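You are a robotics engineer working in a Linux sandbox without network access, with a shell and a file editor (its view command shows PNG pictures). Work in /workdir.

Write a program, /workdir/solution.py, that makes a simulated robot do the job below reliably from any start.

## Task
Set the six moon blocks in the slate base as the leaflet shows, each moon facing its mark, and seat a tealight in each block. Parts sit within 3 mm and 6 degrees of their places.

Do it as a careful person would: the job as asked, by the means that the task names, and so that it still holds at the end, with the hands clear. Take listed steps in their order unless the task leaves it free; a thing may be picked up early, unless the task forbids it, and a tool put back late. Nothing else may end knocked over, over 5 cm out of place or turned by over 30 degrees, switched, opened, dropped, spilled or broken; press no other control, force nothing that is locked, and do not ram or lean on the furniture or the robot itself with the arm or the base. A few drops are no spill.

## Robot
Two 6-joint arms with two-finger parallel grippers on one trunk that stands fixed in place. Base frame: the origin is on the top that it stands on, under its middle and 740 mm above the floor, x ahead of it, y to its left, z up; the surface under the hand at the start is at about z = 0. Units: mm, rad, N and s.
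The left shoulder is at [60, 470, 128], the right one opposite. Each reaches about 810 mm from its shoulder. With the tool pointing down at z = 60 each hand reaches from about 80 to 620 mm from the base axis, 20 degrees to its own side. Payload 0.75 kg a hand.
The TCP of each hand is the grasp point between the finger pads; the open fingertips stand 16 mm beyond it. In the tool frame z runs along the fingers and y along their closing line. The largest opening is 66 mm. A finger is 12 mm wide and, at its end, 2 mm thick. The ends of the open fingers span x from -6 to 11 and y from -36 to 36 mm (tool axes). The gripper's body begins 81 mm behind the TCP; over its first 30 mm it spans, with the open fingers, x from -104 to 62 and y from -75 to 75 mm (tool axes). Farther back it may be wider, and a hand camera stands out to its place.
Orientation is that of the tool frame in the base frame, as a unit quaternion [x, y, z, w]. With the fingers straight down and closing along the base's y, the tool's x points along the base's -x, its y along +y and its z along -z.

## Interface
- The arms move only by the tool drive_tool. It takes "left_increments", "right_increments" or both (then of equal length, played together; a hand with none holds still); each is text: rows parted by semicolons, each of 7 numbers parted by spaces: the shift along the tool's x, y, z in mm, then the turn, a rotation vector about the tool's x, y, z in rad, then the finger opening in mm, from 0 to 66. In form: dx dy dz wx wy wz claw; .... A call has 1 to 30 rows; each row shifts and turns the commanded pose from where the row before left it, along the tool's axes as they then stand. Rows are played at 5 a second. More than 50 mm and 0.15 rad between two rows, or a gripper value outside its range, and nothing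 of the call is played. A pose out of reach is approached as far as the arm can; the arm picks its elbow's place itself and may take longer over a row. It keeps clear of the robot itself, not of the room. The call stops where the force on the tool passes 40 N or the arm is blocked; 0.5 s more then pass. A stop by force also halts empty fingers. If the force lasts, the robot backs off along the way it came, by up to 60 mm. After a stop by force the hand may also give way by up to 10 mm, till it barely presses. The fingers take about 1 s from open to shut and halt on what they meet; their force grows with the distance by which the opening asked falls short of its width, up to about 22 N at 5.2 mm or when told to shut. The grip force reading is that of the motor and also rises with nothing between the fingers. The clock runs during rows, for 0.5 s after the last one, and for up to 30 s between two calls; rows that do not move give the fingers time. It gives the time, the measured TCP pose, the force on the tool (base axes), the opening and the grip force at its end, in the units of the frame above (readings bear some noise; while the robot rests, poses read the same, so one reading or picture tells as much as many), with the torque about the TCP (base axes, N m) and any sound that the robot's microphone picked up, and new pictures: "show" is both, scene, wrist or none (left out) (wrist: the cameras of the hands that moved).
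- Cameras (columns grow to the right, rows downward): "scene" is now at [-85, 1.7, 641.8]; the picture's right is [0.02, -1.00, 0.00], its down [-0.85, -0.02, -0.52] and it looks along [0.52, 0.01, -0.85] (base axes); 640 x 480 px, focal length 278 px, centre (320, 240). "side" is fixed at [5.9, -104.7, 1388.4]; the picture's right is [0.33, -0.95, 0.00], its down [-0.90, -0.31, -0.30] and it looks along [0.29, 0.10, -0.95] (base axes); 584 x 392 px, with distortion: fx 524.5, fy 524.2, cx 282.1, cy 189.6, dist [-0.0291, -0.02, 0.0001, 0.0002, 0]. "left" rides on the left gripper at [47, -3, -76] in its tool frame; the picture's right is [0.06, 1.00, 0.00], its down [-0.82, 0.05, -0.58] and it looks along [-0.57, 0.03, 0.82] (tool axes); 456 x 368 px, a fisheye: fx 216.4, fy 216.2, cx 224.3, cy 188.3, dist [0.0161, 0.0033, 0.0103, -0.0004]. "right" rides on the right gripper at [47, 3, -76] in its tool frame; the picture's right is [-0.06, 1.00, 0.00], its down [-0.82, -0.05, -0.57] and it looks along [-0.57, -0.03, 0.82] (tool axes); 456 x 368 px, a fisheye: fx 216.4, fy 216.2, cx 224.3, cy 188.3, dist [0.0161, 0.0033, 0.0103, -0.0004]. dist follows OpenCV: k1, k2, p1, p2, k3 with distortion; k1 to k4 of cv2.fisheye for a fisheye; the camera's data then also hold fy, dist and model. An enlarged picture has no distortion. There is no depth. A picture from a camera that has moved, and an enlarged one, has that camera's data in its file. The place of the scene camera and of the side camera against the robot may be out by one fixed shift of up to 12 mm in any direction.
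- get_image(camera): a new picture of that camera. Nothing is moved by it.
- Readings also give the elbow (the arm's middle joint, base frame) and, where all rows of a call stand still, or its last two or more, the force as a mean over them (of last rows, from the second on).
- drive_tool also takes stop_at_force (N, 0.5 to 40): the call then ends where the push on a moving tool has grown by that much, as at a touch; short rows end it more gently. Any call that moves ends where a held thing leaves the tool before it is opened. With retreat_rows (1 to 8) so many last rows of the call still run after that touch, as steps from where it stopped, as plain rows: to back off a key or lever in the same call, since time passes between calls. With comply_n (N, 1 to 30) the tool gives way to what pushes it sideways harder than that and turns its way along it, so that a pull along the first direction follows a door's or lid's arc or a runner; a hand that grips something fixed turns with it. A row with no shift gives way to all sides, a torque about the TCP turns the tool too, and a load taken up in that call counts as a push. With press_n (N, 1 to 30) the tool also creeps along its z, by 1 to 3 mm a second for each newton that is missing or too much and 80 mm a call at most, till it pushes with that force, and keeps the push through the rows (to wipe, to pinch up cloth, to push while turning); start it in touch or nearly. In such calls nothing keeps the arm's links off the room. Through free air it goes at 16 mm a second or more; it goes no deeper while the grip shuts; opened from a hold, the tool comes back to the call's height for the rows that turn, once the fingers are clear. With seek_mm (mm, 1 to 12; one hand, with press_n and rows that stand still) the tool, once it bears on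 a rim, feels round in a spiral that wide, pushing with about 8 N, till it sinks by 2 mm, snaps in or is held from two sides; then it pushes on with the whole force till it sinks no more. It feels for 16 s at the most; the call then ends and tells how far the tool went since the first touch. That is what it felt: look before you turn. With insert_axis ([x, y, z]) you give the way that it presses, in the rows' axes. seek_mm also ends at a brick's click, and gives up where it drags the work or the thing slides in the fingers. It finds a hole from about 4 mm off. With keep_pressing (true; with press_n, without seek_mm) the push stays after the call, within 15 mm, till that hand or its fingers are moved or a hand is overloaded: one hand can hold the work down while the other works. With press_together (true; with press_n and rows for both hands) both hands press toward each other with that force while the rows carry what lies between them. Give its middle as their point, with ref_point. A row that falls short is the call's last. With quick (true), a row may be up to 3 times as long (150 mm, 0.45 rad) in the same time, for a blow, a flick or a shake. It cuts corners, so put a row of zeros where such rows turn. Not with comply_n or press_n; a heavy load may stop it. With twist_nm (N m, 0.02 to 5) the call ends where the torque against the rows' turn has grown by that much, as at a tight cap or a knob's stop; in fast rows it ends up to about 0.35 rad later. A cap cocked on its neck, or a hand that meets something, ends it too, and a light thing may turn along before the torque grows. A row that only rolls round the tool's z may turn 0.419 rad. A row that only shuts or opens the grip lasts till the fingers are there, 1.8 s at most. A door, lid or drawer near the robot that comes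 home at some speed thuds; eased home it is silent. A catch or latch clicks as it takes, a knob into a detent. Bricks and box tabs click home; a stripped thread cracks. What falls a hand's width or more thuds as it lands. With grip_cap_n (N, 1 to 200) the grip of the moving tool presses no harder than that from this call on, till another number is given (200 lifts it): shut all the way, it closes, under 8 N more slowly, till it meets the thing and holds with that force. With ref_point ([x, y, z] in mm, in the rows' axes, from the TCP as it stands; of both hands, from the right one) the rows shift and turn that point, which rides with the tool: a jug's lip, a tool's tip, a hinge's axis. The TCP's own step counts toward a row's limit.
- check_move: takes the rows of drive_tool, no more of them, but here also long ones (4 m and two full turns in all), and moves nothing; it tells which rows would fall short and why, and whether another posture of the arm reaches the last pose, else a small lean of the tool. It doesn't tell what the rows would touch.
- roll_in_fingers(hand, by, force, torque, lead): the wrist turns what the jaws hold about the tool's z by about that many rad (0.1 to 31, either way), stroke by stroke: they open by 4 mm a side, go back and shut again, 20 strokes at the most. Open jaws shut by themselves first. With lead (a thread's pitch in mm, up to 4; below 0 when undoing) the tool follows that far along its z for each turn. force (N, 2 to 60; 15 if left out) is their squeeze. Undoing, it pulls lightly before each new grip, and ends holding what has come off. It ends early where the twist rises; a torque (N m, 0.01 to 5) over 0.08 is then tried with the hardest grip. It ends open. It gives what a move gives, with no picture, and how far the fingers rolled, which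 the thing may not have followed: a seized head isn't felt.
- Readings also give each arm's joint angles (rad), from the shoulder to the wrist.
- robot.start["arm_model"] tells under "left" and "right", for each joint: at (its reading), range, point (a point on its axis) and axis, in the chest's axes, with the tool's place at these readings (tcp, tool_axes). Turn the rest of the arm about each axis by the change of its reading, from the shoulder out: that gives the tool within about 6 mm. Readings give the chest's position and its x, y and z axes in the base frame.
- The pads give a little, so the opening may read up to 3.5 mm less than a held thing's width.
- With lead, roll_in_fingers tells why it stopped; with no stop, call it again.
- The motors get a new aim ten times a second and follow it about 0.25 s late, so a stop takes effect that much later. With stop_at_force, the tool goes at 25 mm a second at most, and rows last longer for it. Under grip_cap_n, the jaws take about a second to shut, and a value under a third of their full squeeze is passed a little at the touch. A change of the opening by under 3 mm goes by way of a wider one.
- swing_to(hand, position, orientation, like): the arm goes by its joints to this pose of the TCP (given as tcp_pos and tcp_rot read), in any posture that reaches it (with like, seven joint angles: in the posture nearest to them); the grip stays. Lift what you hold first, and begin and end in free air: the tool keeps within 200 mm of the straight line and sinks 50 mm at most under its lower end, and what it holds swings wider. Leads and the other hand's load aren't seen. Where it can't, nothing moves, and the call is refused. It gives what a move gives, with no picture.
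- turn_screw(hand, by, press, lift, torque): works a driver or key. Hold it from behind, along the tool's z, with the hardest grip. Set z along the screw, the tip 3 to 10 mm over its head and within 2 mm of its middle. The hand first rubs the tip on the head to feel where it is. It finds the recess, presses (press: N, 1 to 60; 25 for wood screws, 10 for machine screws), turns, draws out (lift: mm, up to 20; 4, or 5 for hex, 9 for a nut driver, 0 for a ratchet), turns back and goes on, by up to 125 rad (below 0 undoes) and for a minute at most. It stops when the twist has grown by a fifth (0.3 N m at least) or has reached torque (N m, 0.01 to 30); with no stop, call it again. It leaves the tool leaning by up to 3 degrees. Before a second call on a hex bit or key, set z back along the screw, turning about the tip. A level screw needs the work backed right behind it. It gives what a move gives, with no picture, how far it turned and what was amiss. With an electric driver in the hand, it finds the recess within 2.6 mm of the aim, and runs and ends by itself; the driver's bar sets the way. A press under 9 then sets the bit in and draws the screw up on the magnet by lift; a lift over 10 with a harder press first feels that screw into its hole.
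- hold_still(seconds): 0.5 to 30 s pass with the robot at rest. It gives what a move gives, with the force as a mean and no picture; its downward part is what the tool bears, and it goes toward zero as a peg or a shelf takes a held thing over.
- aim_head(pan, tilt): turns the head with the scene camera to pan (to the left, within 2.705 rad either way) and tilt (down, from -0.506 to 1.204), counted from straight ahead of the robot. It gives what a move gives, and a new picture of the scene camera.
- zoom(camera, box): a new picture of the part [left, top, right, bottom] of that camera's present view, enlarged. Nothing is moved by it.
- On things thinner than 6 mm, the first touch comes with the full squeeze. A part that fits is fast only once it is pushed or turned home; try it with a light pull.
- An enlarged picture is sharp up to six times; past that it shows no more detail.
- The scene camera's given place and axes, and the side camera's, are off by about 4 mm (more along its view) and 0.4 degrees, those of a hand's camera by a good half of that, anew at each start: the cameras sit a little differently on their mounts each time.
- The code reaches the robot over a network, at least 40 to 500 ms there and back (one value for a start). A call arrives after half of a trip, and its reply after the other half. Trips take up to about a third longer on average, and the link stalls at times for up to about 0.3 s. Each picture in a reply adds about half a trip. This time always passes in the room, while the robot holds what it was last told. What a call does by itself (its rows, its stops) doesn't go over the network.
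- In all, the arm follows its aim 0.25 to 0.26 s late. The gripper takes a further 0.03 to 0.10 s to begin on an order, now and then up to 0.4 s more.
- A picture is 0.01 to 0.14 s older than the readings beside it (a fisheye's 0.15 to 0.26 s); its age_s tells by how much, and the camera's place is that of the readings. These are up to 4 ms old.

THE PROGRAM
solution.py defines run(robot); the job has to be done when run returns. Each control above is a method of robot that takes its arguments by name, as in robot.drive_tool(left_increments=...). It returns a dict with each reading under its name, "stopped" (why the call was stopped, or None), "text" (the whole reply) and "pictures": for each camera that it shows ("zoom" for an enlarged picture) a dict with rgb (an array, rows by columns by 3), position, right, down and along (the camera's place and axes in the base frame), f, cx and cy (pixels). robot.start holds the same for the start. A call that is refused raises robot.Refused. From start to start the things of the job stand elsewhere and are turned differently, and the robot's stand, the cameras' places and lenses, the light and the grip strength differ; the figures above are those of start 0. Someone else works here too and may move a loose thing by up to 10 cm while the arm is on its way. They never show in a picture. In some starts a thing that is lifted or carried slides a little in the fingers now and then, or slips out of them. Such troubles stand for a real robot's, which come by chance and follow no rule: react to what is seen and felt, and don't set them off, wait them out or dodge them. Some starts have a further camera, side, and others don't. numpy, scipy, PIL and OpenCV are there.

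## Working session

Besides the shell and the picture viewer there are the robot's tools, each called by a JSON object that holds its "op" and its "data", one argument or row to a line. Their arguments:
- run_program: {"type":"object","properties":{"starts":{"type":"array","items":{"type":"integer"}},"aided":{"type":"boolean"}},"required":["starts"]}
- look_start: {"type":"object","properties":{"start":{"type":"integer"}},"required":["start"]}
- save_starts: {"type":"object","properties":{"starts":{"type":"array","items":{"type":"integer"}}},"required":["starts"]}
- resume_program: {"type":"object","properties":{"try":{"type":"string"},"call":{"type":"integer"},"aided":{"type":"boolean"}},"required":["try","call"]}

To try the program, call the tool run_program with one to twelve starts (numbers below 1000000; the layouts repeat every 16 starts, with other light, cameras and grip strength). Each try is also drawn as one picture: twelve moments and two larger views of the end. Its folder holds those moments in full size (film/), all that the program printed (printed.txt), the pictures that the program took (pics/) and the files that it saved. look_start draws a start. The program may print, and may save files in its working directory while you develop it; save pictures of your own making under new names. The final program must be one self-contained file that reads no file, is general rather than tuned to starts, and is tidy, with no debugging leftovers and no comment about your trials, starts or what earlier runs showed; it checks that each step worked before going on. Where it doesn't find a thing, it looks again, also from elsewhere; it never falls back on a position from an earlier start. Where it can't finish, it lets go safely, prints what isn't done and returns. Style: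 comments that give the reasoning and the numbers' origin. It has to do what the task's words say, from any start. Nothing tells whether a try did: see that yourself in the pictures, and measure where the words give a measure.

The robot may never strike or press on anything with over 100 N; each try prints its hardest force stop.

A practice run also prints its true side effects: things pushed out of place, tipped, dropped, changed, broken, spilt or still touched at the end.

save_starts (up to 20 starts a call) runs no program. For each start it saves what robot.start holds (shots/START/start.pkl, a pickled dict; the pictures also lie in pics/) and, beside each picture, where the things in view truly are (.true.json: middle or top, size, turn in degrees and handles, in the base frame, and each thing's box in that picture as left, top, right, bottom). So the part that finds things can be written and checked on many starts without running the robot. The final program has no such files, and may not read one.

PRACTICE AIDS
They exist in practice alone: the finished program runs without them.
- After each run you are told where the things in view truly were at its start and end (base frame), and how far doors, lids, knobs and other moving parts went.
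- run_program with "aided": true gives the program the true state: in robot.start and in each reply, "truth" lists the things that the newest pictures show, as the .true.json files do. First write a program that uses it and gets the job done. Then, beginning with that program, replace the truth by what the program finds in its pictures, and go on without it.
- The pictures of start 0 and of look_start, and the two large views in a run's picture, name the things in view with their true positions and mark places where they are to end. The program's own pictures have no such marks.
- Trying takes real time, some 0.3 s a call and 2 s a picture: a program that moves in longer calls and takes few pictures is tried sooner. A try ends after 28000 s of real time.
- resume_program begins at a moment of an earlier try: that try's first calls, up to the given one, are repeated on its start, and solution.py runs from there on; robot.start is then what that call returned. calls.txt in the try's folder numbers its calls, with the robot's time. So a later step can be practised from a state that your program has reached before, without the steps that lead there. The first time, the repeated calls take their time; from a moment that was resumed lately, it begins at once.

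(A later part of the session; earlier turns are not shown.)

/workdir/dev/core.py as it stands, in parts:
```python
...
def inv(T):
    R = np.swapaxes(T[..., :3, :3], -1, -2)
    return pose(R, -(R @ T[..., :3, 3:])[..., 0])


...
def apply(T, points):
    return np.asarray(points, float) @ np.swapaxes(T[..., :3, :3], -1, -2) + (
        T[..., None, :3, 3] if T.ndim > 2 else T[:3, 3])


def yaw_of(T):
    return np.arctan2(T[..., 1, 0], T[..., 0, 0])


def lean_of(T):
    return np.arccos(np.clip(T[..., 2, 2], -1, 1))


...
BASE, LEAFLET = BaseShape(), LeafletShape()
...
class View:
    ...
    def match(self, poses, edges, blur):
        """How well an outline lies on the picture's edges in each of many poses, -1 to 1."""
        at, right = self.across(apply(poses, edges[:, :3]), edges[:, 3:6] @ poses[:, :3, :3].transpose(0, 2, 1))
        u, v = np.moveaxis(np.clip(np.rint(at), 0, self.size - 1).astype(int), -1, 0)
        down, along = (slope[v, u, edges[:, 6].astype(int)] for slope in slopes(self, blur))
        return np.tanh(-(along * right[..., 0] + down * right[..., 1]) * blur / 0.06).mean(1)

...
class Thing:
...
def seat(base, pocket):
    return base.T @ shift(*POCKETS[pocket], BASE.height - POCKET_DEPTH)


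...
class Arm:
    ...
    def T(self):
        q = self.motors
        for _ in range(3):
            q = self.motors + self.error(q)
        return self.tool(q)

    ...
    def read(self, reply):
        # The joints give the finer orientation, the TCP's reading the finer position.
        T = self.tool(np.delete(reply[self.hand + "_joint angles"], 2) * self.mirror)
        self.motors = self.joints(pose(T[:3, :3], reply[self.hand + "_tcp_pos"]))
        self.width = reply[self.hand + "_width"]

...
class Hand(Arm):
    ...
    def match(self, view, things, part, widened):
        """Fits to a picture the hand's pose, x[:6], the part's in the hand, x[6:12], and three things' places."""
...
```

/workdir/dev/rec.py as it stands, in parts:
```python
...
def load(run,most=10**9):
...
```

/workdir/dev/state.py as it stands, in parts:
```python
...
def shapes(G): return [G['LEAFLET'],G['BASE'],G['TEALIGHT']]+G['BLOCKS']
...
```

```bash
cd /workdir; awk '/-- call 375/,/-- call 397/' runs/020_start32/notes.txt | cut -c1-200 | grep -v "check tealight"; echo ...; awk '/-- call 431/,/-- call 462/' runs/020_start32/notes.txt | cut -c1-200| grep -v "check tealight"; echo ...;  awk '/-- call 484/,0' runs/020_start32/notes.txt | grep "^plan\|^###\|ASKEW\|gripped" | cut -c1-150 | head -50
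```

```text
-- call 375 t 834.3 missing [] ASKEW tealight [383. 145.  34.] 52
plan tealight [383. 145.]  21.1 left RIGHTING tilt 58
  L99 t850.2 l at [381. 146. 101.] dT [-0.8 -0.  -0.3  0.3  0.2 -0.2] sup 342/365 tgt 0.98 [ 0.3  0.  -0. ] askew 0.58 [-2.6  0.8 -1.7 -0.  -0.   0. ] 
  L100 t850.2 l WIDE at [381. 146. 101.] dT [-0.9 -0.  -0.4  0.3  0.2 -0.2] sup 345/363 tgt 0.99 [ 0.3  0.  -0. ] askew 0.64 [-4.4  2.7  8.5  2.7 -4.9 -4. ] 
  L101 t855.4 l at [392. 146.  71.] dT [ 0.2 -0.   0.  -0.3  0.1 -0. ] sup 281/317 tgt 0.93 [ 0.1 -0.1 -0.1] askew 0.53 [11.9 -0.3 -0.7 -0.  -0.   0. ] 
  L102 t855.4 l WIDE at [392. 146.  71.] dT [ 0.2 -0.   0.  -0.3  0.1 -0. ] sup 289/317 tgt 0.94 [ 0.1 -0.1 -0.1] askew 0.71 [13.8  0.3 -4.8 -2.9 -8.3  1.4] 
     line_up off 12.07 [11.23 -4.04 24.85] [-3.04  8.31 -1.47] sag [4.0, -2.0, -3.0, 3.0, -0.0, -6.0] F [-0.1, -1.0, 3.1]
  L103 t860.8 l at [378. 150.  73.] dT [ 0.4 -0.1 -0.   0.   0.3  0.1] sup 293/312 tgt 1.00 [ 0.  -0.1 -0. ] askew 0.60 [-11.8  -0.3  -3.7  -0.   -0.    0. ] 
     line_up off 9.40 [-9.93  0.53 19.97] [-0.3  -0.04  0.25] sag [-1.0, 3.0, -11.0, 5.0, 6.0, -5.0] F [0.8, -1.2, 3.5]
  L104 t864.7 l at [386. 148.  80.] dT [-0.1 -0.2  0.2 -0.  -0.2 -0.1] sup 296/337 tgt 0.93 [-0.  -0.1 -0. ] askew 0.45 [13.8  0.1  6.2 -0.   0.   0. ] 
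  L105 t864.7 l WIDE at [386. 148.  80.] dT [-0.1 -0.2  0.2 -0.  -0.2 -0. ] sup 305/334 tgt 0.95 [-0.  -0.1 -0. ] askew 0.70 [ 17.2  -1.8   0.1  -2.5 -12.    2.8] 
     line_up off 9.99 [ 8.86 -0.45 31.19] [-2.64 12.36 -0.8 ] sag [2.0, 3.0, -9.0, 5.0, 1.0, -5.0] F [0.1, -0.9, 3.3]
  L106 t869.8 l at [374. 147.  75.] dT [ 0.8  0.1  0.  -0.1  0.4 -0. ] sup 274/311 tgt 0.98 [ 0.1  0.  -0. ] askew 0.46 [-13.    1.7  -5.3  -0.    0.    0. ] 
  L107 t869.8 l WIDE at [374. 147.  75.] dT [ 0.8  0.1  0.  -0.1  0.4 -0. ] sup 268/321 tgt 0.94 [ 0.1  0.  -0. ] askew 0.30 [ 1.2 -0.1 -3.1  0.2 -3.6 -0.6] 
  L108 t869.8 l at [374. 147.  75.] dT [ 1.4  0.6  0.5 -0.2  0.5  0. ] sup 261/299   
### the left hand doesn't find the tealight as it should be
-- call 386 t 869.8 missing ['tealight']
  L109 t891.3 r at [ 258. -120.  192.] dT [-0.6 -1.7 -0.4 -0.2 -0.1 -0. ] sup 371/415   
-- call 394 t 891.3 missing ['tealight']
  L110 t910.0 l at [226. 313. 211.] dT [-0.5 -1.1 -1.1  0.3  0.2  0.1] sup 351/387   
-- call 397 t 910.0 missing ['tealight']
...
-- call 431 t 1016.0 missing ['tealight']
  L123 t1021.6 r at [ 351. -417.  187.] dT [ 0.5  1.3  0.9  0.1  0.1 -0.1] sup 30/30   
-- call 434 t 1021.6 missing ['tealight']
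  L124 t1031.0 l at [494. 187. 106.] dT [ 0.3 -0.6 -0.9 -0.2  0.1  0. ] sup 323/369 tgt 1.00 [-0.1 -0.2  0. ]  
peek {'moon': array([ 0., -1., -1., -1.])}
-- call 438 t 1031.0 missing ['tealight']
plan wide crescent block [428. 154.]  5.8 left via [210.   0.] tilt 16
  L125 t1041.8 l at [428. 157. 106.] dT [-0.7 -0.8 -0.5  0.3  0.   0. ] sup 369/382 tgt 1.00 [ 0.1  0.1 -0.1]  
  L126 t1070.7 l at [426. 157.  82.] dT [-0.1 -0.4  0.2  0.  -0.2 -0. ] sup 317/331 tgt 1.00 [ 0.   0.1 -0.1]  
     line_up off 1.40 [-2.04 -1.67 30.08] [-0.09  0.12 -0.11] sag [6.0, -4.0, -8.0, 8.0, 4.0, -10.0] F [0.4, -0.6, 2.9]
    gripped w 52.2 grip err [-6.43  3.87 14.1  -2.62 -3.04  0.32]
  L127 t1099.9 l at [206.   2.  84.] dT [ 0.1  0.9 -2.  -0.3 -0.2 -0. ] sup 98/100  held 0.97 [ 0.9  1.  -0.8 -1.3  1.6 -0. ] tru-tcp [  8.  -5. -34.]
   check slate base [420.  59.   8.] sup 0.79 [ 0.15 -0.06] -0.1
   check wide crescent block [211.  -2.  26.] sup 1.0 [2.8  3.02] -0.1
   closeup wide crescent block [211.  -2.  26.] sup 1.0 [2.62 3.08] 1.2
-- call 462 t 1123.3 missing [] ASKEW tealight [409. 148.  16.] 34
...
plan tealight [409. 148.]  12.0 left via [290.  60.] tilt 36
    gripped w 36.9 grip err [ -1.71  -4.99   0.45 -12.58   4.54  10.4 ]
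-- call 520 t 1308.2 missing [] ASKEW tealight [292.  74.  20.] 76
plan tealight [292.  74.]  7.0 right RIGHTING tilt 42
### the right hand doesn't find the tealight as it should be
plan tealight [290.  73.]  3.4 right RIGHTING tilt 34
### the right hand doesn't find the tealight as it should be
-- call 558 t 1438.0 missing [] ASKEW tealight [310.  45.  20.] 57
plan tealight [310.  45.]  4.2 right RIGHTING tilt 34
### the right hand doesn't find the tealight as it should be
plan tealight [295.  75.]  18.7 left RIGHTING tilt 46
### the left hand doesn't find the tealight as it should be
plan tealight [290.  60.]  1.9 left RIGHTING tilt 30
### the left hand doesn't find the tealight as it should be
plan wide crescent block [213.   1.]  0.4 left final tilt 16
    gripped w 51.0 grip err [ 0.21  1.25 -0.85 -0.1   0.05 -0.21]
plan half moon block [132.  78.]  0.6 left final tilt 0
    gripped w 51.1 grip err [ 0.59 -0.88 -1.18 -0.   -0.45 -0.34]
plan tealight [294.  97.]  0.3 left final tilt 8
    gripped w 36.5 grip err [ 0.75 -0.51  0.12 -0.4   0.35  0.02]
plan tealight [517. 207.]  0.2 left final tilt 8
    gripped w 36.6 grip err [-0.63 -0.02 -0.94  0.04 -0.04 -1.02]
plan tealight [ 427. -186.]  0.8 right final tilt 16
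    gripped w 36.4 grip err [ 1.24 -1.35 -0.35  0.43 -0.05  0.32]
plan tealight [ 372. -273.]  0.2 right final tilt 8
    gripped w 36.5 grip err [-0.14  0.02 -0.8   0.33 -0.02 -0.05]
### All six blocks are set, each with its tealight.
### real 2291 cpu 594
```

View /workdir/runs/020_start32/film.png

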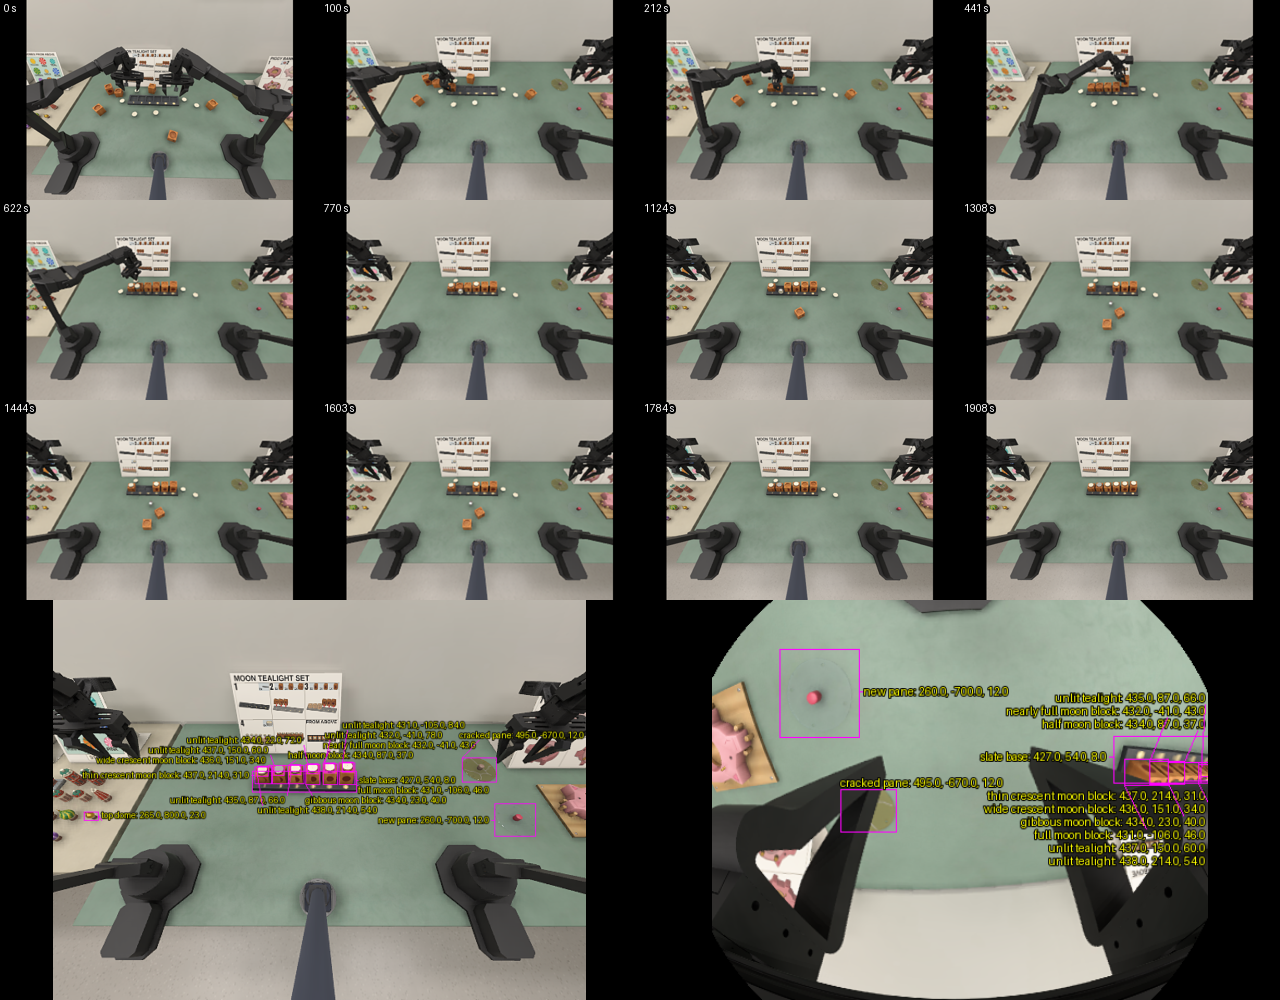

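```bash
cd /workdir/runs/020_start32; python3 - <<'E'
import sys,pickle,cv2; sys.path.insert(0,'/workdir/dev')
from core import *; import state,core
np.set_printoptions(precision=1,suppress=True,linewidth=200)
S=state.shapes(vars(core))
for n in (336,346,386,434,438):
    d=pickle.load(open('state%04d.pkl'%n,'rb')); base=[Thing(BASE,T) for k,T,m in d['things'] if k==1][0]
    print(n,[(apply(inv(seat(base,k-3)),T[:3,3]),np.degrees(yaw_of(inv(base.T)@T)).round(1),np.degrees(lean_of(T)).round(),m) for k,T,m in d['things'] if k==4])
import glob,re
L=[l for l in open('notes.txt')]
ns=[int(re.match(r'  L(\d+)',l)[1]) for i,l in enumerate(L) if re.match(r'  L\d+ t1[3-5]\d\d',l) and 'askew' in l]
print(ns)
pick=[99,101,104,126]+ns[:16:2]
ims=[cv2.resize(cv2.imread('look%03d.jpg'%k),(340,340)) for k in pick]
while len(ims)%4: ims.append(ims[0]*0)
cv2.imwrite('/tmp/m.png',np.vstack([np.hstack(ims[i:i+4]) for i in range(0,len(ims),4)]))
E
```

```text
336 [(array([ 1.2, -0.8, -0. ]), np.float64(-89.8), np.float64(0.0), array([ 0.,  1., -1.,  0.]))]
346 [(array([ 0.3, -0.8, -0. ]), np.float64(-89.8), np.float64(0.0), array([ 0., -1., -1.,  0.]))]
386 [(array([ 0.7, -0.2, -0. ]), np.float64(-90.0), np.float64(0.0), array([ 0., -1., -1.,  0.]))]
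434 [(array([ 0.3, -0.4, -0. ]), np.float64(-89.9), np.float64(0.0), array([ 0., -1., -1.,  0.]))]
438 [(array([ 0.5, -0.5, -0. ]), np.float64(-89.9), np.float64(0.0), array([ 0., -1., -1., -1.]))]
[144, 145, 147, 148, 157, 158, 160, 161, 163, 164]
```

View /tmp/m.png

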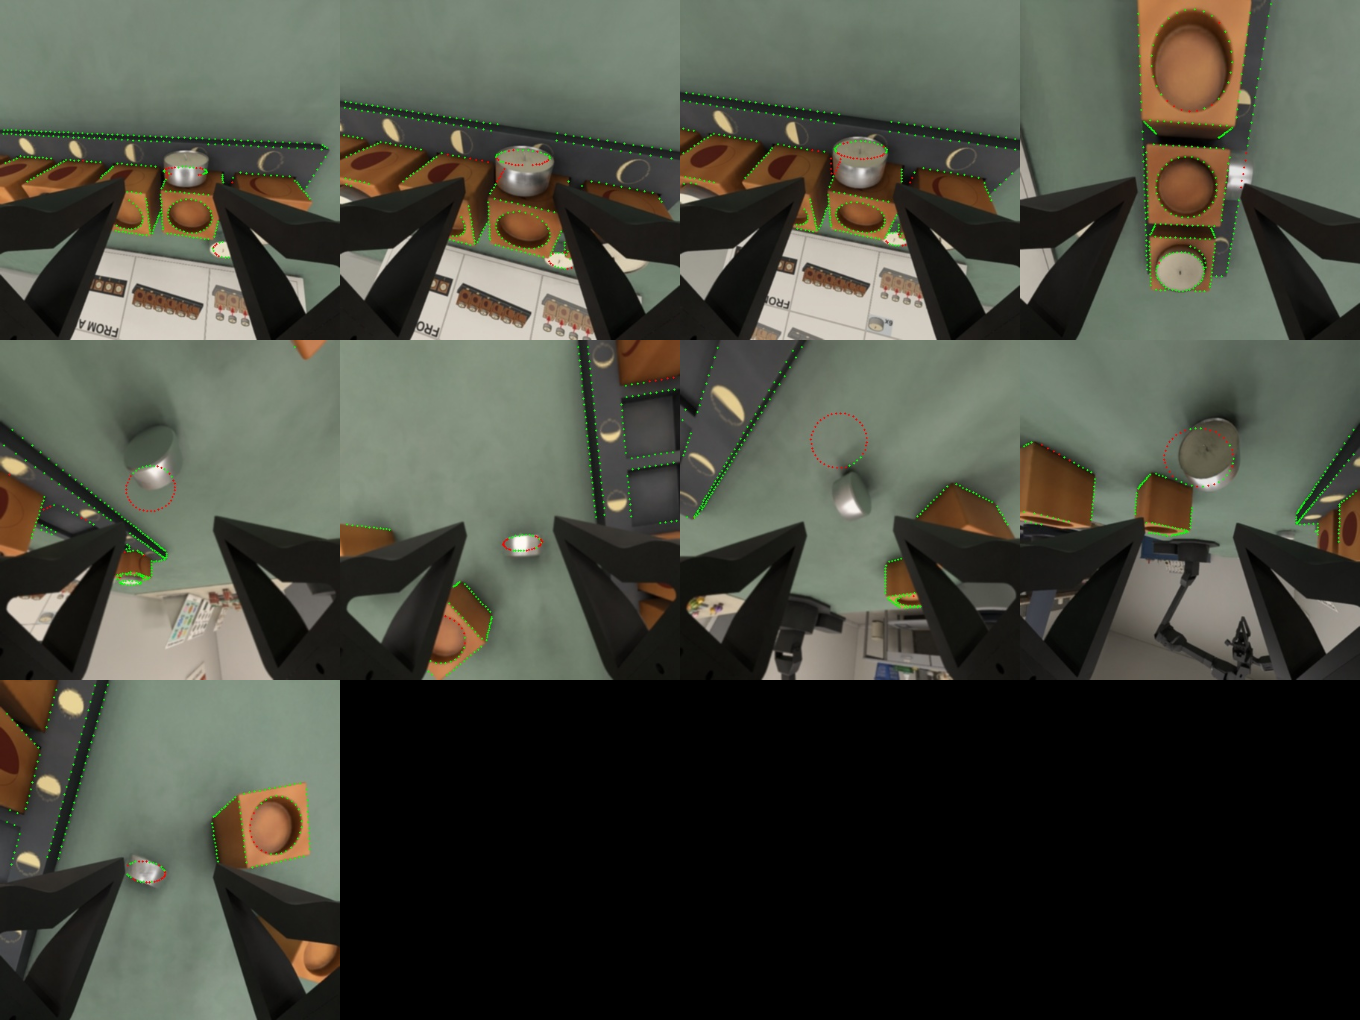

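```bash
cd /workdir/runs/020_start32; awk '/plan tealight \[290.  60.\]/,/plan tealight \[517/' notes.txt | grep -v "line_up\|entered\|check tealight \[ [34]" | cut -c1-150 | awk 'NR<9 || /tealight|call/' ; python3 - <<'E'
import cv2,re,numpy as np
L=open('notes.txt').read().split('\n'); i=[k for k,l in enumerate(L) if l.startswith('plan tealight [294.  97.]')][0]
ns=[int(re.match(r'  L(\d+)',l)[1]) for l in L[i:i+16] if re.match(r'  L\d+',l)]; print(ns)
ims=[cv2.imread('look%03d.jpg'%k)[60:360,80:380] for k in ns[:5]]
cv2.imwrite('/tmp/m.png',np.hstack(ims))
E
```

```text
plan tealight [290.  60.]  1.9 left RIGHTING tilt 30
  L163 t1506.5 l at [275.  62.  82.] dT [-1.9 -1.3  0.2  0.5 -0.1 -0. ] sup 192/219 tgt 0.91 [-0.1  0.   0. ] askew 0.47 [ 0.1 -2.4  8.7 -0.   0.   0.
  L164 t1506.5 l WIDE at [275.  62.  82.] dT [-1.9 -1.2  0.2  0.5 -0.1 -0. ] sup 191/217 tgt 0.91 [-0.1  0.  -0. ] askew 0.45 [ 1.9 -3.2  0.5 -3.3  1.
  L165 t1506.5 l at [275.  62.  82.] dT [-2.4 -1.3  0.5  0.4 -0.2 -0. ] sup 176/186   
### the left hand doesn't find the tealight as it should be
-- call 582 t 1506.5 missing ['tealight']
   check tealight [517. 207.   9.] sup None [ 1.44 -3.48] -0.0
   check wide crescent block [212.   1.  26.] sup 1.0 [1.33 0.47] -1.1
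-- call 591 t 1532.4 missing ['tealight']
-- call 593 t 1537.7 missing ['tealight']
-- call 596 t 1544.9 missing ['tealight']
-- call 599 t 1551.7 missing ['tealight']
-- call 602 t 1557.2 missing ['tealight']
-- call 605 t 1565.1 missing ['tealight']
-- call 607 t 1579.5 missing ['tealight']
-- call 610 t 1588.6 missing ['tealight']
-- call 613 t 1598.3 missing ['tealight']
-- call 616 t 1606.6 missing ['tealight']
-- call 618 t 1613.1 missing ['tealight']
-- call 621 t 1628.7 missing ['tealight']
-- call 624 t 1637.3 missing ['tealight']
-- call 627 t 1643.8 missing ['tealight']
-- call 630 t 1649.5 missing ['tealight']
   check tealight [517. 207.   9.] sup None [ 1.52 -3.58] -0.0
   check tealight [293.  97.   9.] sup None [-0.06 -0.86] 0.0
-- call 653 t 1704.0 missing []
   check tealight [517. 207.   9.] sup None [ 1.48 -3.52] -0.0
   check tealight [427.  28.  73.] sup 1.0 [-0.7  -1.33] -0.0
   check tealight [294.  97.   9.] sup None [-0.15 -0.68] 0.0
-- call 673 t 1747.7 missing []
plan tealight [294.  97.]  0.3 left final tilt 8
   check tealight [517. 207.   9.] sup None [ 1.49 -3.57] -0.0
   check tealight [430. 155.  61.] sup 0.66 [-1.67 -1.18] -0.0
   closeup tealight [430. 155.  61.] sup 0.78 [ 0.42 -0.55] 0.0
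-- call 691 t 1783.6 missing []
plan tealight [517. 207.]  0.2 left final tilt 8
[193, 194, 195, 196, 197]
```

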